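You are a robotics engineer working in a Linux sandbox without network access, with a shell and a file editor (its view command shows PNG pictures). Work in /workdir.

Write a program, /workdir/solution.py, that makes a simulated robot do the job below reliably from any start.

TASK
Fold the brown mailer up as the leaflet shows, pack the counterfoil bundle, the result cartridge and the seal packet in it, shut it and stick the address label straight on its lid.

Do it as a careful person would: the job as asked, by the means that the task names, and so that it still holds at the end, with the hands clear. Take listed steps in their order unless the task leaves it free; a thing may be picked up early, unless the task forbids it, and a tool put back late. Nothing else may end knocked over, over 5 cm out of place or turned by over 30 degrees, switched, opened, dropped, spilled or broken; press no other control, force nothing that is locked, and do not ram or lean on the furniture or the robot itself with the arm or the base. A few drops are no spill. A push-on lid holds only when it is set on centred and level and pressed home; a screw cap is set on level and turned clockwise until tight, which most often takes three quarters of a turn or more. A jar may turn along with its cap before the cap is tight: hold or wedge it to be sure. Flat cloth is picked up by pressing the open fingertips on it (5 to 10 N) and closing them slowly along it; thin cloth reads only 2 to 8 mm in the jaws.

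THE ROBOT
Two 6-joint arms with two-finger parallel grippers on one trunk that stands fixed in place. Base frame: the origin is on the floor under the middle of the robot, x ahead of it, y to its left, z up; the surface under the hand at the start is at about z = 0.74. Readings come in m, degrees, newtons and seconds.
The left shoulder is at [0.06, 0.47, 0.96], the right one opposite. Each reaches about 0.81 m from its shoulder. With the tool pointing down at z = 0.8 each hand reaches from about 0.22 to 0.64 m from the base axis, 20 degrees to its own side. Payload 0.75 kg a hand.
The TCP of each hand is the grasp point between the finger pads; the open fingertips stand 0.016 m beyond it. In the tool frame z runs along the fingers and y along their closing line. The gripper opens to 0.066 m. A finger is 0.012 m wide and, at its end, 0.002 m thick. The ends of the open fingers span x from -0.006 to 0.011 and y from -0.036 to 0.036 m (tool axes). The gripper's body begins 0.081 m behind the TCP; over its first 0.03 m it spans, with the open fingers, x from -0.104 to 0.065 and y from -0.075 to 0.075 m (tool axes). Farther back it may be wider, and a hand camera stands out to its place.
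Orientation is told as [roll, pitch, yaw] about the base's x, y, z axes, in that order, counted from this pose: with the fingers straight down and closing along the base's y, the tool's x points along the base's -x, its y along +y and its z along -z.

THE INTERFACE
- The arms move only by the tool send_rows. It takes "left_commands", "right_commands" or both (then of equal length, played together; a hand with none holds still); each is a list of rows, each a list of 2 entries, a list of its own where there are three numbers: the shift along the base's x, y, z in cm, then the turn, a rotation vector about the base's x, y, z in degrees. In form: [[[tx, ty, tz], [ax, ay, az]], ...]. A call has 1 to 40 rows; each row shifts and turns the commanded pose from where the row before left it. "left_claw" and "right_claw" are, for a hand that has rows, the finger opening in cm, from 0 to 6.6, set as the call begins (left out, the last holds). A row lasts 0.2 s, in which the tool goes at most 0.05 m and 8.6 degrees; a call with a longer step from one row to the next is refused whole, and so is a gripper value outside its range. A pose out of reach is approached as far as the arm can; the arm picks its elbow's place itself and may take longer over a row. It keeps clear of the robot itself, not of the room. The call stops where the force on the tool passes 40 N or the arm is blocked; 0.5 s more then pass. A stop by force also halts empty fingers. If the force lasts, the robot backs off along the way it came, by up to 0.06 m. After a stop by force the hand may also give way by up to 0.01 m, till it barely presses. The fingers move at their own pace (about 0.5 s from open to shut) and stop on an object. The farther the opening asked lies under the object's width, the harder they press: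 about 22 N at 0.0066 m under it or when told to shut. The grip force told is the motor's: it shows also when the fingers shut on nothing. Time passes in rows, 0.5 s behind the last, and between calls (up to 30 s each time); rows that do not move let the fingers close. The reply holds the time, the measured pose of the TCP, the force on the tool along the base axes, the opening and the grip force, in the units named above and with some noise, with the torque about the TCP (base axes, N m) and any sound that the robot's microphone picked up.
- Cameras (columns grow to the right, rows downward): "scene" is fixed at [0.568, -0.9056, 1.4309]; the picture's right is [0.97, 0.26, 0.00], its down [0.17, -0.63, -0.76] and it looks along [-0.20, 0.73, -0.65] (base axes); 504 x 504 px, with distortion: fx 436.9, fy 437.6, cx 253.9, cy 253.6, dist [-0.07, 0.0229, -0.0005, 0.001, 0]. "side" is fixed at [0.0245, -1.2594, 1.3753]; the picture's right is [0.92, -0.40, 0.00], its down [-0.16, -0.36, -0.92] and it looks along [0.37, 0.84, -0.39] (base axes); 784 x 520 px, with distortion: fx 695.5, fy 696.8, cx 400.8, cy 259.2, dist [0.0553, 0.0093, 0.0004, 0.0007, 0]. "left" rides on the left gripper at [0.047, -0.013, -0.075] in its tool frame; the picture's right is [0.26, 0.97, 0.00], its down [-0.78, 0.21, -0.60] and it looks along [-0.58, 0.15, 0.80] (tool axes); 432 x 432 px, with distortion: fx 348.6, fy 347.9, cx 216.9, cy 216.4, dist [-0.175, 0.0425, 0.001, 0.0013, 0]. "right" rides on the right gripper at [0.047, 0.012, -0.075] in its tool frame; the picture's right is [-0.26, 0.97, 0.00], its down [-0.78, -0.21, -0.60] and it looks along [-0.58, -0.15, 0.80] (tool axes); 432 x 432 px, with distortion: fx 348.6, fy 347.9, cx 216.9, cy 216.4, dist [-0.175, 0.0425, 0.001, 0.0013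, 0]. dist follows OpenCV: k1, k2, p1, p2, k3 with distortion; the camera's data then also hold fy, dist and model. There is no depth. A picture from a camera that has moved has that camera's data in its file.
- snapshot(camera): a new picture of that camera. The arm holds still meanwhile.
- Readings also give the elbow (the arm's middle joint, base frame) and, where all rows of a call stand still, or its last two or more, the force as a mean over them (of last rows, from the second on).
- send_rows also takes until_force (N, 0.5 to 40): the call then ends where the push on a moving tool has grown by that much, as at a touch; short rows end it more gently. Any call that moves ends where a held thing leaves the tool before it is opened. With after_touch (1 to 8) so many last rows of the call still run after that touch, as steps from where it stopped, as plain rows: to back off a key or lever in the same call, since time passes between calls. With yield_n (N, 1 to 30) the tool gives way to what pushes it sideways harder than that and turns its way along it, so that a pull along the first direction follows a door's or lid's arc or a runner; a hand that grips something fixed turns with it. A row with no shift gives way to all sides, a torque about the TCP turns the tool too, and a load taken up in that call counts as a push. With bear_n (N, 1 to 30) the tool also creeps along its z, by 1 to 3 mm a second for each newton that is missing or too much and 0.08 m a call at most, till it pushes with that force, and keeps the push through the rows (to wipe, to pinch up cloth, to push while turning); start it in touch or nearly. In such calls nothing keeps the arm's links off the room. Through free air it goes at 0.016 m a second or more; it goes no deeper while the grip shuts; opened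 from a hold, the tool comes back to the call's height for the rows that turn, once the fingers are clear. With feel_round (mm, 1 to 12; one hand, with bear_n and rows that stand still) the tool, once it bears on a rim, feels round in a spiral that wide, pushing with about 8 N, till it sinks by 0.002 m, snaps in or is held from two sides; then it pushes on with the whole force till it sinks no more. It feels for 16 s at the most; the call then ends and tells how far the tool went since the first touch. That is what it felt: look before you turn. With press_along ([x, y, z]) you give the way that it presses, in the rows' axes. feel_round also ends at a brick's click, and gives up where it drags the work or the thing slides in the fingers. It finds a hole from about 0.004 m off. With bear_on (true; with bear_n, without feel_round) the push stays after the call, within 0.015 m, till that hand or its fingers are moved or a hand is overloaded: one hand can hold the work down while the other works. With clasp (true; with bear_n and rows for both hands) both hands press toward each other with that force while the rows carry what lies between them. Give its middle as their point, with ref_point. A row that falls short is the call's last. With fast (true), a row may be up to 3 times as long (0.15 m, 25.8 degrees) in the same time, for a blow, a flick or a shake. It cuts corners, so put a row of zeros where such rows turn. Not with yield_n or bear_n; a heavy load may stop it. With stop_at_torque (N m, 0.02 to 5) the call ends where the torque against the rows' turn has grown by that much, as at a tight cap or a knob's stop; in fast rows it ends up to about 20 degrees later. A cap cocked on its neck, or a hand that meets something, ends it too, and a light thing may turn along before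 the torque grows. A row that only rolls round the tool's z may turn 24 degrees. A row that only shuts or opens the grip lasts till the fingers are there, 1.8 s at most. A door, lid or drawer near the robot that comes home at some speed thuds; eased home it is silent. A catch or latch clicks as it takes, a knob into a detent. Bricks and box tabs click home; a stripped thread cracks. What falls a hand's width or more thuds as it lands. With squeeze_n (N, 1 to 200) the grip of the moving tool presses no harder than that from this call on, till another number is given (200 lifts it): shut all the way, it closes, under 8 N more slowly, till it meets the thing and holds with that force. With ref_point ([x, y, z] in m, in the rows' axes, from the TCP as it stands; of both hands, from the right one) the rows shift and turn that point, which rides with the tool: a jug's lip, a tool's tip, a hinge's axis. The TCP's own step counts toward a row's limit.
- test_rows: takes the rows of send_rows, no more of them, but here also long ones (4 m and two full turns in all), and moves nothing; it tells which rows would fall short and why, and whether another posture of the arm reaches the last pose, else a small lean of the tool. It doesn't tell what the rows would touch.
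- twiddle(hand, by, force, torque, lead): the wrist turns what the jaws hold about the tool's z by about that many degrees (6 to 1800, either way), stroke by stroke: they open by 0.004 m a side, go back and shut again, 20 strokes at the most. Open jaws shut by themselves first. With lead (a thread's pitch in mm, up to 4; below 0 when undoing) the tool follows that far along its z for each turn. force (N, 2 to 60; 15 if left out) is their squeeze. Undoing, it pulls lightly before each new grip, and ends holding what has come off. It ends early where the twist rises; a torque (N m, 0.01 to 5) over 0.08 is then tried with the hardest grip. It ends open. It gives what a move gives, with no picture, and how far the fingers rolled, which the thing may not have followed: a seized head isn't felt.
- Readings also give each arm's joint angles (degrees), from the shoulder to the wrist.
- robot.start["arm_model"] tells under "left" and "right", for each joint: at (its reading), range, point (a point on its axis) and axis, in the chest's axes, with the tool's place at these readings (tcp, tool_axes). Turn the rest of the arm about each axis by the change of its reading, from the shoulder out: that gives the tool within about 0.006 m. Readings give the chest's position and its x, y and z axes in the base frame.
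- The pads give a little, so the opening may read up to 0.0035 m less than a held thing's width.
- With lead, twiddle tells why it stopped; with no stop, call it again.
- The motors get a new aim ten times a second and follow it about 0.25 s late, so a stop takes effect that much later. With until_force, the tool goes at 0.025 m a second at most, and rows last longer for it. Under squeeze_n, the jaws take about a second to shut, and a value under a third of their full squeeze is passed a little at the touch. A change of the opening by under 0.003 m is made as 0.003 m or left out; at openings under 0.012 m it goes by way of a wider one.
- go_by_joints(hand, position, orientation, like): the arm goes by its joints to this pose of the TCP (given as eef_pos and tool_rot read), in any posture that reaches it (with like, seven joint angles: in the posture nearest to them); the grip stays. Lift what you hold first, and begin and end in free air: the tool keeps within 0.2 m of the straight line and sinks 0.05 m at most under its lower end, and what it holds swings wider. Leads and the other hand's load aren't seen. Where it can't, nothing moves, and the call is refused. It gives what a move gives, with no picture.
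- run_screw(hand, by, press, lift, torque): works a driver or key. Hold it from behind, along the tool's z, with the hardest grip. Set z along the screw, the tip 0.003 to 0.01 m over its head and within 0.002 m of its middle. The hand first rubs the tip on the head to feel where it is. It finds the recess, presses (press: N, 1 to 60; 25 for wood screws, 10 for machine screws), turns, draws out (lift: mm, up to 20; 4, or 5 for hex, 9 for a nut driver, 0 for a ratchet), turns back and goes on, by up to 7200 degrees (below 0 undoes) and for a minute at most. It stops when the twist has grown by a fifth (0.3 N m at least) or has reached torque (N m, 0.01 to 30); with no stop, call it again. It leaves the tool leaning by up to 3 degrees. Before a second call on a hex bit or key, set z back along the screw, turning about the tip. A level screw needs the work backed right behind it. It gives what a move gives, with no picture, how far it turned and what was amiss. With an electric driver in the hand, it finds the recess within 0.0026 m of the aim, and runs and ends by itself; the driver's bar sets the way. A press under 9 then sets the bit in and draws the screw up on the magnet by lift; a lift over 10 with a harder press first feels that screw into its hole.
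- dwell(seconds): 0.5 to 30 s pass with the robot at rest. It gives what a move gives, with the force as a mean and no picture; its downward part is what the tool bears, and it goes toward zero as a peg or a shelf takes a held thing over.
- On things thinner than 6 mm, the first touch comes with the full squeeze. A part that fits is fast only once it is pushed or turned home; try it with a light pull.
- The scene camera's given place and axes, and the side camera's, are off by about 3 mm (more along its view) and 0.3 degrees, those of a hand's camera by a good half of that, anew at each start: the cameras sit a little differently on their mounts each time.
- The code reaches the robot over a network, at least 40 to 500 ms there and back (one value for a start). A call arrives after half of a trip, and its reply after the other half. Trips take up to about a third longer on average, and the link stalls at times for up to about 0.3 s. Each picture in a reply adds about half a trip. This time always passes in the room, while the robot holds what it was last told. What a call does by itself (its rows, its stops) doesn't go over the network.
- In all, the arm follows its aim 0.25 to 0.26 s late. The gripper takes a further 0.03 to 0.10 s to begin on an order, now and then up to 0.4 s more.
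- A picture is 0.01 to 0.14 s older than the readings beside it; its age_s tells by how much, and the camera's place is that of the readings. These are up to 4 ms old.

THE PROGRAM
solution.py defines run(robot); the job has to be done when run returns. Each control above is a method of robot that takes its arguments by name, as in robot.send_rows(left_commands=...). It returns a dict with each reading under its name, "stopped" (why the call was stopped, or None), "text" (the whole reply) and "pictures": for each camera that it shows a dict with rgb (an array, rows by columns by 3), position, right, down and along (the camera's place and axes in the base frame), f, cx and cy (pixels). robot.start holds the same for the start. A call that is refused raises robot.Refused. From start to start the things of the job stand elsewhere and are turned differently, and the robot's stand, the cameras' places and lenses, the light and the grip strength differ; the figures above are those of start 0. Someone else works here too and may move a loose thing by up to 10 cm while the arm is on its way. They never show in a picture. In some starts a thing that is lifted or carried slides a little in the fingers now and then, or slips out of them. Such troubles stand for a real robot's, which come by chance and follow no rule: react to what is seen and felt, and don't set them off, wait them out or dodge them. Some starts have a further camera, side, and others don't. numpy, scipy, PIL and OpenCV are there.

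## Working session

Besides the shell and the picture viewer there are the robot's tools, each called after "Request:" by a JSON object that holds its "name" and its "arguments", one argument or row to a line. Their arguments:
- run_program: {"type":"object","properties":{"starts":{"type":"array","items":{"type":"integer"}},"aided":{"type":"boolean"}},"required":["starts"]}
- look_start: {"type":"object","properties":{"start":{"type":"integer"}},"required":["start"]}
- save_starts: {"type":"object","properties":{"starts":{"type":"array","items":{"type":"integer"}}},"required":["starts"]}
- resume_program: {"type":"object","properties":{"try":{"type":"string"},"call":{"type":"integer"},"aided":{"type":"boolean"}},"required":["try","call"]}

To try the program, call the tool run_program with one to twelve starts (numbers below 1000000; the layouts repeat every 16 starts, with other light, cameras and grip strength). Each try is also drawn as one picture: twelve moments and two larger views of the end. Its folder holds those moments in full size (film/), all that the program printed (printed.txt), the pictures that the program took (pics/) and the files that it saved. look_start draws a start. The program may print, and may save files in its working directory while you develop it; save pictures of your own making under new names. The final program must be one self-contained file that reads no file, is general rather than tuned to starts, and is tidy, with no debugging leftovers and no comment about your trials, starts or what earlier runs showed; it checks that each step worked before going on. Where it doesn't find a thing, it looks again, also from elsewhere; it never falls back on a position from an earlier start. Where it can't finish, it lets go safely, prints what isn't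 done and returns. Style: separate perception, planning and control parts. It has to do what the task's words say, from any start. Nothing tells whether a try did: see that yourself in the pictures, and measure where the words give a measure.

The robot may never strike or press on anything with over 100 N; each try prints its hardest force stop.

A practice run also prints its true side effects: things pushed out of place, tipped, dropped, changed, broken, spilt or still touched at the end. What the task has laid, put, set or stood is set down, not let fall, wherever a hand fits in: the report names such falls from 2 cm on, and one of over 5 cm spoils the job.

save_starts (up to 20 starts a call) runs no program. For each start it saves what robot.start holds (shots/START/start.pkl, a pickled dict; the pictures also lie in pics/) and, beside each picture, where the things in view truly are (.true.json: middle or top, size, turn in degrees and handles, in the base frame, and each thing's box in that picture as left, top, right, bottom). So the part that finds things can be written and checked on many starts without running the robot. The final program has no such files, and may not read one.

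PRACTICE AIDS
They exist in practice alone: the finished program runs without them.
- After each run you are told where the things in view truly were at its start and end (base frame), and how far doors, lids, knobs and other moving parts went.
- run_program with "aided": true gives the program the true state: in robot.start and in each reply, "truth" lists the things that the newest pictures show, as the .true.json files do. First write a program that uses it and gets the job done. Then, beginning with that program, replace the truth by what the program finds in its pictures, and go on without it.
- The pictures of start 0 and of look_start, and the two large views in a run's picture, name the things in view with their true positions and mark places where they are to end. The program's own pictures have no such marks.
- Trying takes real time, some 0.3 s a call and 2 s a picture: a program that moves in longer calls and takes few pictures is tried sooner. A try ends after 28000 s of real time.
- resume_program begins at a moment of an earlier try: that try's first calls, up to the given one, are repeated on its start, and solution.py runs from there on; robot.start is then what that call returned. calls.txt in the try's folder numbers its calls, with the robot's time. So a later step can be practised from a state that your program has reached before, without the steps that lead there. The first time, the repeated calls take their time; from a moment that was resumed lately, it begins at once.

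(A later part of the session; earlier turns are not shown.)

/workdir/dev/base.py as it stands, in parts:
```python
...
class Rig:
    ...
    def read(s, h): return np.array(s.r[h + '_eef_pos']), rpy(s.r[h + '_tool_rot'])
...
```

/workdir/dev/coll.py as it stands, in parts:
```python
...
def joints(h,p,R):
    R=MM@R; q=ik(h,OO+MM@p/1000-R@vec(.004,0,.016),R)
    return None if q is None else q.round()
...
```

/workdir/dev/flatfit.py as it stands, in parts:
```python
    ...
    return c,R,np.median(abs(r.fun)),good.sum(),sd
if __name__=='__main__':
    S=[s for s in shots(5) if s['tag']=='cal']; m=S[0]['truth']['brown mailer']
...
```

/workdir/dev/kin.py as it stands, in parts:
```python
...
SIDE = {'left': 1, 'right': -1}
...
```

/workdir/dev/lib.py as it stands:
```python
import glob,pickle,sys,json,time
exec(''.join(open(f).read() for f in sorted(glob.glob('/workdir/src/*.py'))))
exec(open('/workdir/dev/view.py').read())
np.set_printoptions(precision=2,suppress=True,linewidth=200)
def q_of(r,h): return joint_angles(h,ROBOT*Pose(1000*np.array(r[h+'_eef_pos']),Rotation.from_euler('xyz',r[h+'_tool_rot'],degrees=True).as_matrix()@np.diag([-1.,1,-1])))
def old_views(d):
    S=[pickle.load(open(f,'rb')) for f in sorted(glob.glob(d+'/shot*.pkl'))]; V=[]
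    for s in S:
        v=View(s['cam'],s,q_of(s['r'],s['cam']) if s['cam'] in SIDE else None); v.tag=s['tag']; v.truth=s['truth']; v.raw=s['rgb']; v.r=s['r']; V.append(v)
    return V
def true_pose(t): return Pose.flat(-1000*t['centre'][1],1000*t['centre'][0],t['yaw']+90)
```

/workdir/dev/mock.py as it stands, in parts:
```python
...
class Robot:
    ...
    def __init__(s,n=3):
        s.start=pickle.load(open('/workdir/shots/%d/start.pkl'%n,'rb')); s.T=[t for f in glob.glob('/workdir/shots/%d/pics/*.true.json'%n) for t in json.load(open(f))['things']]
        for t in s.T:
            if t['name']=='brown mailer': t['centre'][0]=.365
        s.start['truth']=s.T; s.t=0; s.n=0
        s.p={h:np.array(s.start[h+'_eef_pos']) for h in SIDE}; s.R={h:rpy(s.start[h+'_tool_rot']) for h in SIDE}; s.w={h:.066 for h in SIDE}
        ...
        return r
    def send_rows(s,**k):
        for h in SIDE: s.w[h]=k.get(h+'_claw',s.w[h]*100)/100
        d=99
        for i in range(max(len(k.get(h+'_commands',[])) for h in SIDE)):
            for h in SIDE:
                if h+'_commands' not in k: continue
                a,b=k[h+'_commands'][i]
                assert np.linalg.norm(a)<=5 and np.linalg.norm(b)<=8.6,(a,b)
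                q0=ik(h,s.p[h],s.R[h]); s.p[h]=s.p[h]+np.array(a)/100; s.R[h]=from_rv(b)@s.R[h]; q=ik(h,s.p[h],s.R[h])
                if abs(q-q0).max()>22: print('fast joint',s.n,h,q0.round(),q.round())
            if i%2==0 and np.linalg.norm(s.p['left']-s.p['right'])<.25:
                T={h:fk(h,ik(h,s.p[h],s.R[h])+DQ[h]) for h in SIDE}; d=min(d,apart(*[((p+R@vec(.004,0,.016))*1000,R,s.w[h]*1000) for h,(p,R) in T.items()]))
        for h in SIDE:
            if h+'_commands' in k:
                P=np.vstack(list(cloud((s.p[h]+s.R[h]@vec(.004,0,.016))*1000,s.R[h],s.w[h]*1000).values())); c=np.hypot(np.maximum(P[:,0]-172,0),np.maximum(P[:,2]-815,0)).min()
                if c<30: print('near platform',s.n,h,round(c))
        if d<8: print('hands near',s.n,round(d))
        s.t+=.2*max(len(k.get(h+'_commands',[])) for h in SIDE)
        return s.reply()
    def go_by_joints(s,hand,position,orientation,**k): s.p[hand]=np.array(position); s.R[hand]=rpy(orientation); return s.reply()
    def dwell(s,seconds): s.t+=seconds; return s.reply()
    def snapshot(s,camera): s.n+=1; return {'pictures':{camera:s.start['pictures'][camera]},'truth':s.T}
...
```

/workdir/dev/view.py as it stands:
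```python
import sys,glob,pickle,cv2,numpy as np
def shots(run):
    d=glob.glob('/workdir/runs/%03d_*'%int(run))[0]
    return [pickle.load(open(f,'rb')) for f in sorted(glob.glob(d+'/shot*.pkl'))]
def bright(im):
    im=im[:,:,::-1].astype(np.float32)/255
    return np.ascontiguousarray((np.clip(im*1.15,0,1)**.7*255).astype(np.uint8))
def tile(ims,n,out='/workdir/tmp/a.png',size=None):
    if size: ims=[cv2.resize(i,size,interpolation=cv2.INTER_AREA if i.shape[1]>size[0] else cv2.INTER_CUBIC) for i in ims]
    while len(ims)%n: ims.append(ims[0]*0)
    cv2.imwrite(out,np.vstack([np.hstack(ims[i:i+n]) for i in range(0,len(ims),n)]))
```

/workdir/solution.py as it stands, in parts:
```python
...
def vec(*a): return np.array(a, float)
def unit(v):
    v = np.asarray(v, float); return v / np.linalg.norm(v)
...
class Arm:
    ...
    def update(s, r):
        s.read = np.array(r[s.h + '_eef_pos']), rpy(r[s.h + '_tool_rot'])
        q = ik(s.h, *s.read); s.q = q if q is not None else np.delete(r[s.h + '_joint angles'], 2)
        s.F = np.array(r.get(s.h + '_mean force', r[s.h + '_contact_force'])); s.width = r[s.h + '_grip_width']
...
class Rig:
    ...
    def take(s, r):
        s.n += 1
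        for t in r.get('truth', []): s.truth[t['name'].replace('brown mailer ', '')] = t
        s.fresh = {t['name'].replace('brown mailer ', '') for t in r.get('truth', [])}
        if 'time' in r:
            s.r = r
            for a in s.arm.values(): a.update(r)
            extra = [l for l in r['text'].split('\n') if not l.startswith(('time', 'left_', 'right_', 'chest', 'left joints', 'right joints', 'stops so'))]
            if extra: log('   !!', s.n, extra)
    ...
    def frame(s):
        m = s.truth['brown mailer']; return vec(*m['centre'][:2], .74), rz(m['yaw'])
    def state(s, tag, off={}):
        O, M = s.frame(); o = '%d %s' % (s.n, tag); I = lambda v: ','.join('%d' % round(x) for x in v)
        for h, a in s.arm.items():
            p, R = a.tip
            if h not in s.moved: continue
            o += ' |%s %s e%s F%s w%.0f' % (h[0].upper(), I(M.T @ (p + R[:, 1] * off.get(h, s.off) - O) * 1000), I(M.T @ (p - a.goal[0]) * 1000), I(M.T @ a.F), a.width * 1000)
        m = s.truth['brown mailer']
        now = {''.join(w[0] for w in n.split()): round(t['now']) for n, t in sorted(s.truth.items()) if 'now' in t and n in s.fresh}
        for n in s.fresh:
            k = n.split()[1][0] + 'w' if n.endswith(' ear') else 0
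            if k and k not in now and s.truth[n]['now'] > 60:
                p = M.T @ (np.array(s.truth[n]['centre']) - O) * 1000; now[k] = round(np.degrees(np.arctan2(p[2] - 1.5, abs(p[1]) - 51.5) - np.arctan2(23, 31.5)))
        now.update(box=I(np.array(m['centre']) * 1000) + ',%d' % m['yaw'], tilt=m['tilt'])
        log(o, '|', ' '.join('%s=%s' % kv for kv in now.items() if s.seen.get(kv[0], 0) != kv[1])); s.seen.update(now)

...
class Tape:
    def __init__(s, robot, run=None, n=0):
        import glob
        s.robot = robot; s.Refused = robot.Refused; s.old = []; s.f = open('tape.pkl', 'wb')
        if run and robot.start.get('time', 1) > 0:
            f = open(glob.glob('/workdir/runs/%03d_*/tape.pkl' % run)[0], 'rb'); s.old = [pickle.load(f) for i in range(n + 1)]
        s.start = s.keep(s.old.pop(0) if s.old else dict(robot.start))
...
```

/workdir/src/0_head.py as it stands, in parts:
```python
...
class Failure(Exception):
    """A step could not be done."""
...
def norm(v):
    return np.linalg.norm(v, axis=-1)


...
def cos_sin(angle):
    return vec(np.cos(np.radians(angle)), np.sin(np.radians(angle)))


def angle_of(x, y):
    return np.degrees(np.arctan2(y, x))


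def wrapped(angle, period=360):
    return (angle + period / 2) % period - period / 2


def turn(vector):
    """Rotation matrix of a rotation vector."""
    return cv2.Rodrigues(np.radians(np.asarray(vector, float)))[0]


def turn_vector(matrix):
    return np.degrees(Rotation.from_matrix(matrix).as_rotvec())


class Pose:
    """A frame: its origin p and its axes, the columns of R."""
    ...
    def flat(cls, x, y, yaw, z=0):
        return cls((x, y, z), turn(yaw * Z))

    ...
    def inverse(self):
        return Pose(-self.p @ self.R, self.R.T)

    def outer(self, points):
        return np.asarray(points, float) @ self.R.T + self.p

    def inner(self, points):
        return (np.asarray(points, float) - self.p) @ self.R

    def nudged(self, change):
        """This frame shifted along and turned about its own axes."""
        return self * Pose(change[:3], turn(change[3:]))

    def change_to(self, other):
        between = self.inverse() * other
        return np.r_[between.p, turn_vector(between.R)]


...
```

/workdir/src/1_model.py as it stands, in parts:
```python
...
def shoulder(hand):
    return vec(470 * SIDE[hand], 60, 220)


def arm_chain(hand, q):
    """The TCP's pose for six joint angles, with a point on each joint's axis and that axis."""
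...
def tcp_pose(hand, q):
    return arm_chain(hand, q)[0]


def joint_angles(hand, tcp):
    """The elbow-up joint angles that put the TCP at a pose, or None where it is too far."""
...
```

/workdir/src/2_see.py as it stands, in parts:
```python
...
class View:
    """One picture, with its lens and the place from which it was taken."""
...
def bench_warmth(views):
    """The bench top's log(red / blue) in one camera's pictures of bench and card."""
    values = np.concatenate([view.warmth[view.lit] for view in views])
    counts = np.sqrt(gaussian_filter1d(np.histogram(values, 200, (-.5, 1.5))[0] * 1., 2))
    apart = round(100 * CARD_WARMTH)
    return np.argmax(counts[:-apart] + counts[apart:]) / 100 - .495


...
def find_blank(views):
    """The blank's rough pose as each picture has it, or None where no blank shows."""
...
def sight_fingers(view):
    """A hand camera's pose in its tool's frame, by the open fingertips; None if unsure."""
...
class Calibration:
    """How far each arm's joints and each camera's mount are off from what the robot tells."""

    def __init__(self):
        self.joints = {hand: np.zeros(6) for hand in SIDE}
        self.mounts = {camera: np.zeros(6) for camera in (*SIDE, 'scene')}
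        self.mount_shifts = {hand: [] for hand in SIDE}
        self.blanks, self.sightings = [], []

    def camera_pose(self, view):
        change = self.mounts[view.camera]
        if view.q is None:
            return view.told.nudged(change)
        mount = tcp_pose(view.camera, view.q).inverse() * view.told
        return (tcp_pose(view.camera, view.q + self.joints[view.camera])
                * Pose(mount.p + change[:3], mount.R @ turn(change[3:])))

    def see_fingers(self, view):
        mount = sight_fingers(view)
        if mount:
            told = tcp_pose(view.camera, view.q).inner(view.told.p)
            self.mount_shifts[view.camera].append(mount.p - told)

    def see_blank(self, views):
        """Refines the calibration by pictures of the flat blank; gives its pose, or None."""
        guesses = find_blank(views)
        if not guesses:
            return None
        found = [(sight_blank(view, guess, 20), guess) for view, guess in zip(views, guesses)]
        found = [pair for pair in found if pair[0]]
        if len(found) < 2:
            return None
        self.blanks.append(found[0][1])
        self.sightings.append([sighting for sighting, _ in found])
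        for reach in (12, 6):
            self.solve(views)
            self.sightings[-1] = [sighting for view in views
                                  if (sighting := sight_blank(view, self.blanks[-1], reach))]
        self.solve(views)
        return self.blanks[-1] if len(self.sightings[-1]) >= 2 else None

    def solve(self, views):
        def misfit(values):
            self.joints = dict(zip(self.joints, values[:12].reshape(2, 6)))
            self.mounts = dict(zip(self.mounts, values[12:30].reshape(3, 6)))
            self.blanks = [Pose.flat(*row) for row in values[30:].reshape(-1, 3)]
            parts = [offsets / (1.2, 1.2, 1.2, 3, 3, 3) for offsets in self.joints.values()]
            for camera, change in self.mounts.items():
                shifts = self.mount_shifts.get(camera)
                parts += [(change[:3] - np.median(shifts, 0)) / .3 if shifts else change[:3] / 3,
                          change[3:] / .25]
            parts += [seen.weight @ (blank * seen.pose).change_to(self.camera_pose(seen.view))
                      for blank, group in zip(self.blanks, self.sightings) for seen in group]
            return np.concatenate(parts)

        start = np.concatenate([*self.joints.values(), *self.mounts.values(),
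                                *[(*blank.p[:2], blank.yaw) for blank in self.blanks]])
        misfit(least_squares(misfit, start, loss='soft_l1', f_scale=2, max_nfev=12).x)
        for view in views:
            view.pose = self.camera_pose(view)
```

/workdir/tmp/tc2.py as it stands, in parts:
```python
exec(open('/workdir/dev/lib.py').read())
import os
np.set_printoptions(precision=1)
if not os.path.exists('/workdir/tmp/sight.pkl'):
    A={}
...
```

```bash
cd /workdir; cat > tmp/tc3.py <<'E'
exec(open('/workdir/dev/lib.py').read())
A=pickle.load(open('/workdir/tmp/sight.pkl','rb')); D=[]
def torque(h,q):
    T,P,Ax=arm_chain(h,q); t=np.zeros(6)
    for c,m,n in ((T.outer((-15,0,-110)),.85,6),((P[2]+P[3])/2,.65,3),((P[1]+2*P[2])/3,.8,2)):
        t[:n]+=(Ax[:n]*np.cross((c-P[:n])/1000,-9.8*m*Z)).sum(1)
    return t
for k,a in A.items():
    for h,q,p,R,sp,sR,W,i in a['S']:
        if q is None: continue
        m=tcp_pose(h,q).inverse()*Pose(p,R); j=a['j'][h]
        def f(z): return (Pose.flat(*a['T']).nudged(z[12:18])*Pose(sp,sR)).change_to(Pose(shoulder(h)).nudged(z[18:])*Pose(-shoulder(h))*tcp_pose(h,q+j+z[:6])*Pose(m.p+a['m'][h]+z[6:9],m.R@turn(z[9:12])))
        e=f(np.zeros(24)); J=np.array([(f(d*.01)-e)/.01 for d in np.eye(24)]).T
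        D.append((k,h,q,e-J[:,:6]@j,J,W,torque(h,q),i,sp))
def solve(use):
    cols={}; rows=[]
    for k,h,q,e,J,W,t,i,sp in D:
        B={(k,h,'o'):(J[:,:6],3),(k,h,'m'):(J[:,6:12],.3),(k,'b'):(J[:,[12,13,17]],.4 if 'truth' in use else 30)}
        if 'flex' in use: B['flex']=(J[:,:6]*t,2)
        if 'Flex' in use: B[k,h,'flex']=(J[:,:6]*t,.3)
        if 'play' in use: B['play']=(J[:,:6]*np.tanh(t/.1),2)
        if 'Play' in use: B[k,h,'play']=(J[:,:6]*np.tanh(t/.1),.3)
        if 'base' in use: B[k,h,'base']=(J[:,18:23]*[3,3,3,.5,.5],1)
        if 'stand' in use: B[k,'stand']=(J[:,20:23]*[3,.5,.5],1)
        if 'view' in use: B[i,'view']=(np.eye(6)*[1,1,1,.2,.2,.2],2)
        if 'size' in use: B[k,'size']=(J[:,12:15]@sp[:,None]/100,1)
        for n,(M,s) in B.items(): cols.setdefault(n,(sum(c[1] for c in cols.values()),M.shape[1],s))
        rows.append((B,e,W))
    N=sum(c[1] for c in cols.values()); M=np.zeros((6*len(rows)+N,N)); b=np.zeros(len(M))
    for r,(B,e,W) in enumerate(rows):
        b[6*r:6*r+6]=-W@e
        for n,(J,s) in B.items(): M[6*r:6*r+6,cols[n][0]:cols[n][0]+cols[n][1]]=W@J*s
    M[-N:]=np.eye(N); w=np.ones(len(b))
    for it in range(4):
        x=np.linalg.lstsq(M*w[:,None],b*w,rcond=None)[0]; r=M@x-b; w[:-N]=np.repeat(1/np.sqrt(1+(r[:-N].reshape(-1,6)**2).mean(1)/2),6)
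    V={n:x[c[0]:c[0]+c[1]]*c[2] for n,c in cols.items()}; rr=np.sqrt((r[:-N].reshape(-1,6)**2).mean(1))
    print(use,N,'med %.2f p90 %.2f'%tuple(np.percentile(rr,(50,90))),V.get('flex',''),V.get('play',''),np.std([V[k,'b'] for k in A],0)); return V
if __name__=='__main__':
  for u in ('','flex','play','flex play','flex play Flex','flex play Play','view','base','stand','size','flex play stand','flex play base','flex play size','flex play truth','flex play base truth'): V=solve(u)
  print(np.array([np.r_[V[k,'left','base'],V[k,'right','base']]*np.tile([3,3,3,.5,.5],2) for k in A]))
E
python3 tmp/tc3.py
```

```text
 189 med 1.12 p90 1.64   [2.93 4.06 0.39]
flex 195 med 1.08 p90 1.65 [-0.   -0.01  0.01 -0.25  0.08  0.12]  [2.89 4.05 0.39]
play 195 med 1.09 p90 1.61  [ 0.    0.14 -0.15 -0.04  0.03  0.04] [2.88 4.04 0.39]
flex play 201 med 1.08 p90 1.62 [ 0.   -0.   -0.02 -0.39 -1.17  0.75] [ 0.    0.18 -0.13  0.02  0.21 -0.08] [2.86 4.02 0.39]
flex play Flex 285 med 1.04 p90 1.60 [ 0.   -0.   -0.01 -0.36 -1.17  0.73] [-0.    0.18 -0.15  0.02  0.21 -0.08] [2.56 4.94 0.39]
flex play Play 285 med 1.03 p90 1.59 [ 0.   -0.   -0.02 -0.41 -1.22  0.81] [-0.    0.18 -0.12  0.03  0.22 -0.1 ] [2.99 3.88 0.4 ]
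view 309 med 0.88 p90 1.45   [2.86 3.85 0.39]
base 259 med 0.84 p90 1.36   [3.01 3.98 0.37]
stand 210 med 0.90 p90 1.42   [2.93 3.69 0.39]
size 196 med 1.09 p90 1.60   [2.93 4.16 0.39]
flex play stand 222 med 0.89 p90 1.42 [ 0.   -0.02  0.03 -0.3  -0.2  -0.02] [-0.    0.72 -0.3   0.05  0.01  0.02] [2.92 3.63 0.39]
flex play base 271 med 0.83 p90 1.37 [-0.    0.   -0.03 -0.43 -0.15 -0.08] [0.   0.07 0.03 0.05 0.01 0.05] [2.98 3.99 0.37]
flex play size 208 med 1.07 p90 1.59 [-0.    0.01 -0.08 -0.32 -1.17  0.87] [ 0.    0.09  0.05  0.02  0.22 -0.07] [2.86 4.09 0.39]
flex play truth 201 med 1.21 p90 1.98 [-0.    0.01 -0.01 -0.33 -1.27  0.72] [-0.    0.05 -0.09  0.02  0.21 -0.06] [0.37 0.57 0.33]
flex play base truth 271 med 0.85 p90 1.36 [-0.    0.   -0.03 -0.42 -0.17 -0.05] [0.   0.08 0.02 0.05 0.01 0.05] [0.07 0.12 0.27]
[[ 2.98  2.62  2.85  0.02  0.26  2.1   3.01  1.63  0.07  0.07]
 [ 2.94  0.33 -0.12  0.55  0.42 -1.   -1.89  0.14 -0.02 -0.14]
 [-0.05  4.39  4.01  0.01  0.36  0.52  7.18  0.66  0.48 -0.34]
 [ 0.06 -4.77 -1.59 -0.32  0.22 -5.21 -3.86 -2.    0.52 -0.56]
 [ 1.28 -4.71 -1.39  0.11  0.01 -0.9  -3.14 -0.2   0.31 -0.46]
 [ 0.79 -4.89  1.14  0.52  0.38  0.6  -1.68  2.26  0.17 -0.05]
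 [ 0.72  4.72  4.61  0.1   0.43  0.05  3.81 -2.18  0.48 -0.06]]
```

```bash
cd /workdir; cat > tmp/tc4.py <<'E'
src=open('/workdir/tmp/tc3.py').read().split("if __name__")[0].replace("; return V","; return V,r[:-N].reshape(-1,6)")
exec(src)
for u in ('','base'):
    V,r=solve(u); E=[]
    for (k,h,q,e,J,W,t,i,sp),rr in zip(D,r):
        e=np.linalg.solve(W,rr); sR=[s[5] for s in A[k]['S'] if s[7]==i][0]; P=Z*(-sp[2]/sR[2,2]); Rw=Pose.flat(*A[k]['T']).R@sR
        E.append((max(i-1,0)//2,*(Rw@(e[:3]+np.cross(np.radians(e[3:]),P))*[SIDE[h],1,1]),*e[3:]))
    E=np.array(E)
    for i in range(10): e=E[E[:,0]==i,1:]; print(i,np.median(e,0).round(1),(1.5*np.median(abs(e-np.median(e,0)),0)).round(1))
E
python3 tmp/tc4.py
```

```text
 189 med 1.12 p90 1.64   [2.93 4.06 0.39]
0 [ 0.5  0.5 -0.1 -0.   0.1 -0.2] [0.5 0.6 3.4 0.7 0.8 0.3]
1 [ 0.2  0.2  0.7 -0.1  0.   0.1] [0.5 1.2 2.1 0.5 0.6 0.3]
2 [-0.2 -0.5  0.5  0.1 -0.2  0.1] [0.3 1.  1.  0.4 0.8 0.5]
3 [ 0.5 -0.5  0.   0.2  0.  -0. ] [0.8 0.6 1.  0.2 0.2 0.1]
4 [ 0.4  0.1 -0.3 -0.2 -0.2  0. ] [0.3 0.2 1.3 0.3 0.9 0.1]
5 [ 0.4  0.3 -0.9 -0.3  0.  -0. ] [0.9 0.4 1.5 0.3 0.1 0.1]
6 [-0.2  0.1  0.4 -0.2 -0.  -0. ] [0.7 0.2 1.9 0.3 0.2 0.1]
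7 [ 0.2  0.  -0.  -0.1 -0.1  0.1] [0.5 0.7 0.9 0.3 0.4 0.2]
8 [-0.2  0.6  2.   0.5 -0.4 -0.5] [1.5 1.2 2.5 0.9 0.8 0.4]
9 [-0.  -0.1 -0.   0.6 -0.1  0. ] [0.5 0.6 1.3 0.8 0.5 0.4]
base 259 med 0.84 p90 1.36   [3.01 3.98 0.37]
0 [-0.4  0.   0.3 -0.   0.1 -0.2] [0.1 0.7 2.4 0.6 0.9 0.2]
1 [ 0.1 -0.1  0.  -0.2 -0.   0. ] [0.3 0.4 1.4 0.4 0.5 0.1]
2 [-0.  -0.7  0.6  0.1  0.   0.1] [0.5 1.1 1.  0.4 0.4 0.3]
3 [ 0.4 -0.4  0.2 -0.   0.  -0. ] [0.6 0.2 0.6 0.2 0.2 0. ]
4 [ 0.2  0.1 -0.1 -0.2 -0.2  0. ] [0.3 0.4 1.2 0.3 0.9 0.1]
5 [ 0.1  0.3 -0.8 -0.1  0.  -0. ] [1.  0.3 1.5 0.4 0.1 0.1]
6 [-0.   0.2  0.1  0.  -0.1 -0. ] [1.  0.3 1.2 0.2 0.3 0.1]
7 [-0.1  0.1  0.2 -0.1  0.1  0. ] [0.8 0.6 1.  0.2 0.3 0.1]
8 [-0.1  0.6  2.6  0.5 -0.3 -0.5] [1.9 1.2 2.5 0.9 0.8 0.6]
9 [ 0.1  0.1  0.1  0.4 -0.1 -0. ] [0.4 0.9 1.6 0.7 0.4 0.3]
```

```bash
cd /workdir
python3 - <<'E'
s=open('/workdir/src/2_see.py').read()
s=s.replace('''    """How far each arm's joints and each camera's mount are off from what the robot tells."""''','''    """How far the arms' joints and feet and the cameras' mounts are off from what is told."""''')
s=s.replace('''        self.mounts = {camera: np.zeros(6) for camera in (*SIDE, 'scene')}
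''','''        self.feet = {hand: Pose(ZERO) for hand in SIDE}
        self.mounts = {camera: np.zeros(6) for camera in (*SIDE, 'scene')}
        self.values = np.zeros(40)
''')
s=s.replace('''    def camera_pose(self, view):''','''    def tcp(self, hand, q):
        return self.feet[hand] * tcp_pose(hand, q + self.joints[hand])

    def camera_pose(self, view):''')
s=s.replace('''        return (tcp_pose(view.camera, view.q + self.joints[view.camera])
                * Pose(mount.p + change[:3], mount.R @ turn(change[3:])))''','''        mount = Pose(mount.p + change[:3], mount.R @ turn(change[3:]))
        return self.tcp(view.camera, view.q) * mount''')
s=s.replace('''            self.blanks = [Pose.flat(*row) for row in values[30:].reshape(-1, 3)]
            parts = [offsets / (1.2, 1.2, 1.2, 3, 3, 3) for offsets in self.joints.values()]
''','''            self.blanks = [Pose.flat(*row) for row in values[40:].reshape(-1, 3)]
            self.values = values[:40]
            parts = [offsets / (1.2, 1.2, 1.2, 3, 3, 3) for offsets in self.joints.values()]
            for hand, change in zip(SIDE, values[30:40].reshape(2, 5)):
                foot = Pose(shoulder(hand))
                self.feet[hand] = foot.nudged(np.r_[change, 0]) * foot.inverse()
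                parts.append(change / (2.5, 2.5, 2.5, .3, .3))
''')
s=s.replace('''        start = np.concatenate([*self.joints.values(), *self.mounts.values(),
                                *[(*blank.p[:2], blank.yaw) for blank in self.blanks]])
''','''        start = np.r_[self.values, np.ravel([(*blank.p[:2], blank.yaw) for blank in self.blanks])]
''').replace("f_scale=2, max_nfev=12","f_scale=2, max_nfev=8")
open('/workdir/src/2_see.py','w').write(s)
E
cat > src/5_control.py <<'E'
# --------------------------------------------------------------------------------------------
# Control: moving the fingertips along paths, with pushes
# --------------------------------------------------------------------------------------------

JOINT_STIFFNESS = np.radians(vec(150, 275, 227, 60, 116, 60)) * 1000    # N mm a degree
TOOL_DOWN = np.diag([-1., 1, -1])
ROW_LIMITS = vec(4.9, 8.5)                  # cm and degrees
PUSH_PER_ROW = 4


class Stopped(Failure):
    """The robot ended a move early."""


def sag_and_friction(q):
    """By how much the joints give under the arm's weight, and by how much they trail."""
    reach = (UPPER_ARM * cos_sin(q[1] + UPPER_CRANK)[1] + FOREARM * cos_sin(q[1] + q[2])[1]) / 1000
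    return vec(0, 2.65 * reach, .2, 0, .1, 0), vec(.15, .13 + 1.6 * reach, .39, .27, .2, .15)


def swing(a, b):
    """The shortest turn that takes the fingers' direction from one pose to another."""
    axis = np.cross(a.R[:, 2], b.R[:, 2])
    return unit(axis) * angle_of(a.R[:, 2] @ b.R[:, 2], norm(axis))


class Arm:
    """One arm's readings, its aim, and the command that makes its soft joints meet that aim."""

    def __init__(self, hand, calibration, reply):
        self.hand, self.calibration = hand, calibration
        self.read(reply)
        self.forget_aim()

    def read(self, reply):
        def reading(name):
            return np.array(reply[f'{self.hand}_{name}'], float)

        axes = Rotation.from_euler('xyz', reading('tool_rot'), degrees=True).as_matrix() @ TOOL_DOWN
        q = joint_angles(self.hand, ROBOT * Pose(1000 * reading('eef_pos'), axes))
        self.q = np.delete(reading('joint angles'), 2) if q is None else q
        self.force = ROBOT.R @ reading('contact_force')
        self.opening = 1000 * reading('grip_width')

    @property
    def tips(self):
        return self.calibration.tcp(self.hand, self.q) * TIPS

    def forget_aim(self):
        self.command = ROBOT.inverse() * tcp_pose(self.hand, self.q - sag_and_friction(self.q)[0])
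        self.aim_q, self.push, self.moving = self.q, ZERO, np.zeros(6)

    @property
    def aim(self):
        tips = self.calibration.tcp(self.hand, self.aim_q) * TIPS
        return Aim(tips.p, tips.R, self.push)

    def posture(self, tips):
        """The joint readings with the fingertips at a pose, or None where they can't be."""
        q = joint_angles(self.hand,
                         self.calibration.feet[self.hand].inverse() * tips * TIPS.inverse())
        if q is not None:
            q = q - self.calibration.joints[self.hand]
            if q[2] > 22 and 6 < q[4] < 122 and max(abs(q[3]), abs(q[5])) < 173:
                return q
        return None

    def reach(self, tips):
        q = self.posture(tips)
        if q is None:
            raise Failure(f'the {self.hand} hand cannot reach {tips.p.round()}')
        return q

    def way_to(self, goal):
        """The shift, swing and roll from the aim to a goal; the roll suits the last joint."""
        start = self.aim
        tilt = swing(start, goal)
        roll = turn_vector((turn(tilt) @ start.R).T @ goal.R)[2]
        by_joint = SIDE[self.hand] * (self.reach(goal)[5] - self.aim_q[5])
        return goal.p - start.p, tilt, by_joint + wrapped(roll - by_joint)

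    def rows_needed(self, goal, step, twist):
        shift, tilt, roll = self.way_to(goal)
        return int(np.ceil(max(1, norm(shift) / step, np.hypot(norm(tilt), roll) / twist,
                               norm(goal.push - self.push) / PUSH_PER_ROW) - 1e-3))

    def rows_to(self, goal, count):
        start = self.aim
        shift, tilt, roll = self.way_to(goal)
        return [self.row(Aim(start.p + t * shift, turn(t * tilt) @ start.R @ turn(t * roll * Z),
                             start.push + t * (goal.push - start.push)))
                for t in np.arange(1, count + 1) / count]

    def row(self, aim):
        q = self.reach(aim)
        self.moving = np.clip(self.moving + (q - self.aim_q) / .1, -1, 1)
        self.aim_q, self.push = q, aim.push
        tcp, points, axes = arm_chain(self.hand, q)
        strain = np.cross(axes, tcp.outer(TIPS.p) - points) @ aim.push / JOINT_STIFFNESS
        sag, friction = sag_and_friction(q)
        wanted = ROBOT.inverse() * tcp_pose(self.hand, q - sag + friction * self.moving + strain)
        shift = np.round((wanted.p - self.command.p) / 10, 2)
        twist = np.round(turn_vector(wanted.R @ self.command.R.T), 1)
        self.command = Pose(self.command.p + 10 * shift, turn(twist) @ self.command.R)
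        return shift, twist


class Rig:
    """Both arms and the cameras."""

    def __init__(self, robot):
        self.robot, self.calibration, self.clicked = robot, Calibration(), False
        self.arms = {hand: Arm(hand, self.calibration, robot.start) for hand in SIDE}

    def read(self, reply):
        self.clicked |= 'click' in reply['text']
        for arm in self.arms.values():
            arm.read(reply)

    def anchor(self, hand):
        """Gives a free arm a known command where it stands."""
        arm = self.arms[hand]
        arm.forget_aim()
        position = np.round(arm.command.p / 1000, 4)
        angles = Rotation.from_matrix(arm.command.R @ TOOL_DOWN).as_euler('xyz', True).round(1)
        self.read(self.robot.go_by_joints(hand=hand, position=position.tolist(),
                                          orientation=angles.tolist()))
        axes = Rotation.from_euler('xyz', angles, degrees=True).as_matrix() @ TOOL_DOWN
        arm.command = Pose(1000 * position, axes)

    def plan_rows(self, paths, step, twist):
        before = {hand: vars(self.arms[hand]).copy() for hand in paths}
        rows = {hand: [] for hand in paths}
        try:
            for k in range(max(map(len, paths.values()))):
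                goals = {hand: path[min(k, len(path) - 1)] for hand, path in paths.items()}
                count = max(self.arms[hand].rows_needed(goal, step, twist)
                            for hand, goal in goals.items())
                for hand, goal in goals.items():
                    rows[hand] += self.arms[hand].rows_to(goal, count)
        except Failure:
            for hand in paths:
                vars(self.arms[hand]).update(before[hand])
            raise
        pieces = 1 + np.max([norm(part) // ROW_LIMITS for part in rows.values()], (0, 2))
        return {hand: np.repeat(part / pieces[:, None, None], pieces.astype(int), 0).tolist()
                for hand, part in rows.items()}

    def move(self, paths, opening=None, step=30, twist=7, rest=0, **options):
        """Takes hands through their aims together, at most step and twist to a row."""
        paths = {hand: path if isinstance(path, list) else [path] for hand, path in paths.items()}
        rows = {hand: part + [[[0, 0, 0], [0, 0, 0]]] * rest
                for hand, part in self.plan_rows(paths, step, twist).items()}
        if opening is not None:
            options.update({f'{hand}_claw': float(opening) / 10 for hand in paths})
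        for first in range(0, max(map(len, rows.values())), 40):
            commands = {f'{hand}_commands': part[first:first + 40] for hand, part in rows.items()}
            reply = self.robot.send_rows(**commands, **options)
            self.read(reply)
            if reply['stopped'] or 'out of reach' in reply['text']:
                for arm in self.arms.values():
                    arm.forget_aim()
                raise Stopped(reply['stopped'] or 'a move fell short')

    def grip(self, hands, opening, **options):
        self.move({hand: self.arms[hand].aim for hand in hands}, opening, **options)

    def wait(self, seconds):
        self.read(self.robot.dwell(seconds=seconds))

    def view(self, camera):
        picture = self.robot.snapshot(camera=camera)['pictures'][camera]
        view = View(camera, picture, self.arms[camera].q if camera in SIDE else None)
        view.pose = self.calibration.camera_pose(view)
        view.bench_warmth = self.calibration.bench_warmth.get(camera, 0)
        return view


E
python3 - <<'E'
s=open('/workdir/src/2_see.py').read()
s=s.replace("        self.blanks, self.sightings = [], []\n","        self.bench_warmth, self.blanks, self.sightings = {}, [], []\n")
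s=s.replace('''    def see_fingers(self, view):
        mount = sight_fingers(view)
        if mount:
            told = tcp_pose(view.camera, view.q).inner(view.told.p)
            self.mount_shifts[view.camera].append(mount.p - told)
''','''    def see_colours_and_fingers(self, views):
        for view in views:
            if view.camera not in self.bench_warmth:
                same = [other for other in views if other.camera == view.camera]
                self.bench_warmth[view.camera] = bench_warmth(same)
            view.bench_warmth = self.bench_warmth[view.camera]
            if view.q is not None and (mount := sight_fingers(view)):
                told = tcp_pose(view.camera, view.q).inner(view.told.p)
                self.mount_shifts[view.camera].append(mount.p - told)
''').replace("        guesses = find_blank(views)\n","        self.see_colours_and_fingers(views)\n        guesses = find_blank(views)\n")
open('/workdir/src/2_see.py','w').write(s)
E
cat > src/4_plan.py <<'E'
# --------------------------------------------------------------------------------------------
# Planning: hand orientations and fingertip paths
# --------------------------------------------------------------------------------------------

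FINGERS_DOWN = np.array([[0, -1, 0], [-1, 0, 0], [0, 0, -1.]])


class Aim(Pose):
    """Where the fingertips are to be, and the force with which they push there."""

    def __init__(self, p, R, push=ZERO):
        super().__init__(p, R)
        self.push = np.asarray(push, float)

    def within(self, frame):
        return Aim(frame.outer(self.p), frame.R @ self.R, frame.R @ self.push)

    def shifted(self, shift, push=ZERO):
        return Aim(self.p + shift, self.R, push)


def hand_axes(hand, tilt=0, lean=0, spin=0):
    """Fingers down and closing along x, the camera on the near side. Then the camera is spun
    outward and round, and the hand's body tilted to its own side and leaned ahead."""
    s = SIDE[hand]
    return turn(-lean * X) @ turn(s * tilt * Y) @ turn(s * spin * Z) @ FINGERS_DOWN


def finger_at(point, axes, side, opening, push=ZERO):
    """The aim that puts one fingertip, the one toward side, at a point."""
    across = axes[:, 1] * np.sign(axes[:, 1] @ side)
    return Aim(point - across * opening / 2, axes, push)


def looking_at(hand, point, axes, distance):
    """The aim from which the hand's camera has a point in the middle of its picture."""
    s = SIDE[hand]
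    return Aim(point - axes @ (distance * unit((-.58, -.15 * s, .8)) + (43, 12 * s, -91)), axes)


def side_wall_point(outer, knee, along=63.5):
    """Place (x, z) on the outside of the right inner wall, for the outer wall's angle and the
    sum of the two folds between the walls."""
    return (vec(88, 1.5) + 65 * cos_sin(outer) + 7 * cos_sin(outer + knee / 2)
            + along * cos_sin(outer + knee) + 1.5 * cos_sin(outer + knee - 90))


E
cat > src/6_job.py <<'E'
# --------------------------------------------------------------------------------------------
# The job
# --------------------------------------------------------------------------------------------

WORK_PLACE = Pose.flat(0, 395, 0)
SURVEY_LOOKS = (((0, 12, 0), 330, 20, 400), ((10, 10, 0), 80, 30, 400))
CALIBRATION_LOOKS = (((0, 0, 0), 110, 60, 270), ((40, 8, 0), 80, 0, 280),
                     ((15, 28, 0), 110, 0, 250), ((-10, 0, 90), 90, -20, 250),
                     ((10, -15, 180), 120, 60, 260))


class Worker:
    """Moves and looks, in the mailer's frame."""

    def __init__(self, robot):
        self.rig = Rig(robot)
        self.place = WORK_PLACE

    def move(self, paths, opening=None, **options):
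        self.rig.move({hand: [aim.within(self.place) for aim in np.ravel(path)]
                       for hand, path in paths.items()}, opening, **options)

    def go(self, hand, path, opening=None, **options):
        self.move({hand: path}, opening, **options)

    def both(self, path_of, opening=None, **options):
        self.move({hand: path_of(hand) for hand in SIDE}, opening, **options)

    def aim(self, hand):
        return self.rig.arms[hand].aim.within(self.place.inverse())

    def tips(self, hand):
        return self.place.inner(self.rig.arms[hand].tips.p)

    def lag(self, hand):
        """How far the fingertips are from their aim."""
        return self.tips(hand) - self.aim(hand).p

    def way_off(self, hand, shift=110 * Z):
        return [self.aim(hand).shifted(part) for part in (2 * Z, 12 * Z, shift)]

    def look_round(self, looks):
        views = []
        for angles, x, y, distance in looks:
            self.both(lambda hand: looking_at(hand, vec(SIDE[hand] * x, y, 0),
                                              hand_axes(hand, *angles), distance),
                      FULL_OPENING, rest=1)
            views += [self.rig.view(hand) for hand in SIDE]
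        return views


class Folder(Worker):
    """Folds the flat blank into an open box."""

    def hold_base(self, hand):
        spot = Aim((40 * SIDE[hand], 0, 5), hand_axes(hand, 25, 0, 90))
        self.go(hand, [spot.shifted(105 * Z), spot.shifted(7 * Z)], 50)
        self.go(hand, spot.shifted(ZERO, -13 * Z), step=3)

    def lift_edge(self, hand, hinge, length, angle):
        """Raises the free edge of a flat flap by pushing on it; tells whether the edge came."""
        out, axes = SIDE[hand] * X, hand_axes(hand, 16)

        def at(x, z, push=ZERO):
            return finger_at(hinge + x * out + z * Z, axes, out, FULL_OPENING, push)

        for force, height in ((12, 80), (14, 40), (16, 40)):
            self.go(hand, [at(length + 8, height), at(length + 8, 12)], FULL_OPENING)
            self.go(hand, at(length + 5, -2, -3 * Z), step=4)
            floor = self.lag(hand)[2] - 2
            self.go(hand, at(length - 2, floor, -force * out - 3 * Z), step=3)
            floor, slack = floor + self.lag(hand)[2], self.lag(hand) @ out - 2
            path = []
            for a in (0, 1.5, 3, *np.linspace(5, angle, 12)):
                c, n = cos_sin(a)
                push = -force * (c * out + n * Z) + min(a / 10, 1.5) * (c * Z - n * out)
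                path.append(at(length * c + slack, floor + length * n, push))
            self.go(hand, path, step=5)
            kept = self.lag(hand) @ out > -8
            self.go(hand, at(length + 10, floor + length * cos_sin(angle)[1] + 8))
            if kept:
                return True
        return False

    def bend_ear(self, hand, hinge):
        """Gets a finger under a lifted ear and bends it right over, so that it stays upright."""
        out, axes = SIDE[hand] * X, hand_axes(hand, 25)

        def at(x, z, push=ZERO):
            return finger_at(hinge + x * out + z * Z, axes, out, FULL_OPENING, push)

        def under(a, force=0):
            depth = np.interp(a, (10, 90), (7, 12))
            x, z = 48 * cos_sin(a) + 1.5 * cos_sin(a - 90) - depth * cos_sin(max(a, 65))
            return at(x, max(0, z + 1.5), -force * max(cos_sin(a)[0], 0) * out)

        self.go(hand, [at(58, 12), at(56, -1, -Z)]
                + [under(a, 3) for a in (7, 18, 28, 40, 55, 70, 85)], step=6)
        self.go(hand, [under(a) for a in np.linspace(97, 176, 8)], step=12)
        self.go(hand, [under(a) for a in np.linspace(161, 65, 6)], step=20)
        self.go(hand, self.way_off(hand, 10 * out + 50 * Z))

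    def fold_ear(self, hand, end):
        hinge = vec(85 * SIDE[hand], 74 * end, 0)
        self.locate()
        self.lift_edge(hand, hinge, 48, 33)
        self.bend_ear(hand, hinge)

    def loosen_side(self, hand):
        """Bends a side's walls up a little, so that a finger fits under them later."""
        out, axes = SIDE[hand] * X, hand_axes(hand, 25)

        def at(x, z, push=ZERO):
            return finger_at(x * out + (0, -20, max(z, -1)), axes, out, FULL_OPENING, push)

        def under(a, push=ZERO):
            return at(*side_wall_point(a, .8 * a) - 9 * cos_sin(max(65, 1.8 * a)), push)

        self.locate()
        self.lift_edge(hand, 138.5 * out - 20 * Y, 85, 38)
        self.go(hand, [at(233, 12), at(230, -1)]
                + [under(a, -2 * out) for a in (2, *np.linspace(5, 55, 8))], step=8)
        self.go(hand, [under(45), under(35), at(235, 70), at(235, 130)])


E
cat > dev/harness.py <<'E'

# ---------------- practice harness (never part of the final program)
import pickle, glob, inspect, traceback, zlib
def log(*a):
    with open('log.txt', 'a') as f: print(*a, file=f)
def ints(v): return ','.join('%d' % round(x) for x in v)
def true_pose(t): return Pose.flat(-1000*t['centre'][1], 1000*t['centre'][0], t['yaw']+90)
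class Tape:
    def __init__(s, robot, run=None, n=0):
        s.robot = robot; s.Refused = robot.Refused; s.old = []; s.f = open('tape.pkl', 'wb'); s.n = -1; s.truth = {}; s.seen = {}; s.job = None; s.shift = Pose(ZERO)
        if run and robot.start.get('time', 1) > 0:
            f = open(glob.glob('/workdir/runs/%s*/tape.pkl' % run)[0], 'rb'); s.old = [pickle.load(f) for i in range(n + 1)]
        s.start = s.keep(s.old.pop(0) if s.old else dict(robot.start))
    def keep(s, r):
        pickle.dump(r, s.f); s.f.flush(); s.n += 1
        s.fresh = {t['name'].replace('brown mailer ', ''): t for t in r.get('truth', [])}; s.truth.update(s.fresh); return r
    def true_place(s): return s.shift * true_pose(s.truth['brown mailer'])
    def state(s, tag, hands):
        j = s.job; o = '%d %s' % (s.n, tag); B = s.true_place() if 'brown mailer' in s.truth else j.place
        for h in hands:
            a = j.rig.arms[h]
            o += ' |%s %s e%s F%s w%.0f' % (h[0].upper(), ints(B.inner(a.tips.p)), ints((a.tips.p - a.aim.p) @ B.R), ints(a.force @ B.R), a.opening)
        now = {''.join(w[0] for w in n.split()): round(t['now']) for n, t in sorted(s.fresh.items()) if 'now' in t}
        if 'brown mailer' in s.truth:
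            T = true_pose(s.truth['brown mailer'])
            for n, t in s.fresh.items():
                k = n.split()[1][0] + 'w' if n.endswith(' ear') else 0
                if k and k not in now: u = (ROBOT.R @ t['axis']) @ T.R; u *= np.sign(u[2] + 1e-9); now[k] = round(angle_of(u[1] * (1 if k == 'bw' else -1), u[2])) % 180
            now.update(box=ints((*B.p[:2], B.yaw)), tilt=s.truth['brown mailer']['tilt'])
        ch = {k: v for k, v in now.items() if (s.seen.get(k) != v if k == 'box' else abs(s.seen.get(k, 0) - v) > (0 if k in ('fw', 'bw') else 1))}
        log(o, '|', ' '.join('%s=%s' % kv for kv in ch.items())); s.seen.update(ch)
    def __getattr__(s, name):
        def call(**k):
            if len(s.old) == 1: open('log.txt', 'w'); s.seen = {}
            r = s.keep(s.old.pop(0) if s.old else getattr(s.robot, name)(**k))
            if name in ('send_rows', 'dwell') and s.job:
                f = inspect.currentframe().f_back
                while f.f_code.co_name in ('move', 'go', 'both', 'grip', 'wait', '<lambda>'): f = f.f_back
                for a in s.job.rig.arms.values(): a.read(r)
                s.state(f.f_code.co_name[:9], [h for h in SIDE if h + '_commands' in k])
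                extra = [l[:110] for l in r['text'].split('\n') if not l.startswith(('time', 'left_', 'right_', 'chest', 'left joints', 'right joints', 'stops so'))]
                if extra: log('   !!', extra)
            return r
        return call
def practice(cls, old=None, n=0):
    def wrap(f):
        def run(robot):
            tape = Tape(robot, old, n); job = tape.job = cls(tape); view = job.rig.view
            def saving(camera):
                v = view(camera); pickle.dump(dict(n=tape.n, camera=camera, q=v.q, pose=(v.pose.p, v.pose.R), warmth=v.bench_warmth, place=(*job.place.p[:2], job.place.yaw), shift=tape.shift.p, truth=dict(tape.truth), fresh=set(tape.fresh), angles=dict(getattr(job, 'angles', {})),
                    tips={h: (a.tips.p, a.tips.R, a.opening) for h, a in job.rig.arms.items()}), open('view%03d.pkl' % tape.n, 'wb')); return v
            job.rig.view = saving
            try: f(job, tape)
            except Exception: log(traceback.format_exc()[-330:]); job.rig.view('scene')
        return run
    return wrap
def aided_begin(job, tape):
    for h in SIDE: job.rig.anchor(h)
    C = job.rig.calibration
    job.place = C.see_blank(job.look_round(SURVEY_LOOKS + CALIBRATION_LOOKS) + [job.rig.view('scene')])
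    tape.shift = Pose(job.place.p - true_pose(tape.truth['brown mailer']).p); log('shift', tape.shift.p.round(1), len(C.sightings[0]))
    def locate(): job.place = tape.true_place()
    job.locate = locate
E
cat > build <<'E'
#!/bin/bash
cd /workdir; if [ -z "$1" ]; then cat src/*.py > solution.py; else cat src/*.py dev/harness.py dev/$1.py > solution.py; fi; python3 -m py_compile solution.py
E
chmod +x build; cat > dev/x1.py <<'E'
@practice(Folder)
def run(job,tape):
    aided_begin(job,tape)
    job.both(lambda h:Aim((150*SIDE[h],0,130),hand_axes(h,12,0,0 if h=='right' else 90)))
    job.hold_base('left'); job.fold_ear('right',1); job.rig.view('right')
E
./build x1; sed -i "s/^r=Robot(); G=.*/r=Robot(int((sys.argv+[3])[1])); G={}; exec(open('\/workdir\/solution.py').read(),G); G['JOINT_STIFFNESS'][:]=1e12; G['sag_and_friction']=lambda q:(0*q,0*q)\ndef see(s,v): s.joints=DQ; s.sightings=[[]]; return G['true_pose']([t for t in r.T if t['name']=='brown mailer'][0])\nG['Calibration'].see_blank=see; G['run'](r); print('mock ok',r.n,'calls',round(r.t),'s'); os.system('tail -3 log.txt')/; s/t\['centre'\]\[0\]=.365/t['centre'][0]=.385/" dev/mock.py; python3 dev/mock.py
```

```text
34 bend_ear |R 19,74,19 e0,0,0 F0,0,0 w66 | 
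35 bend_ear |R 72,74,49 e0,0,0 F0,0,0 w66 | 
36 bend_ear |R 82,74,99 e0,0,0 F0,0,0 w66 | 
mock ok 37 calls 53 s
```

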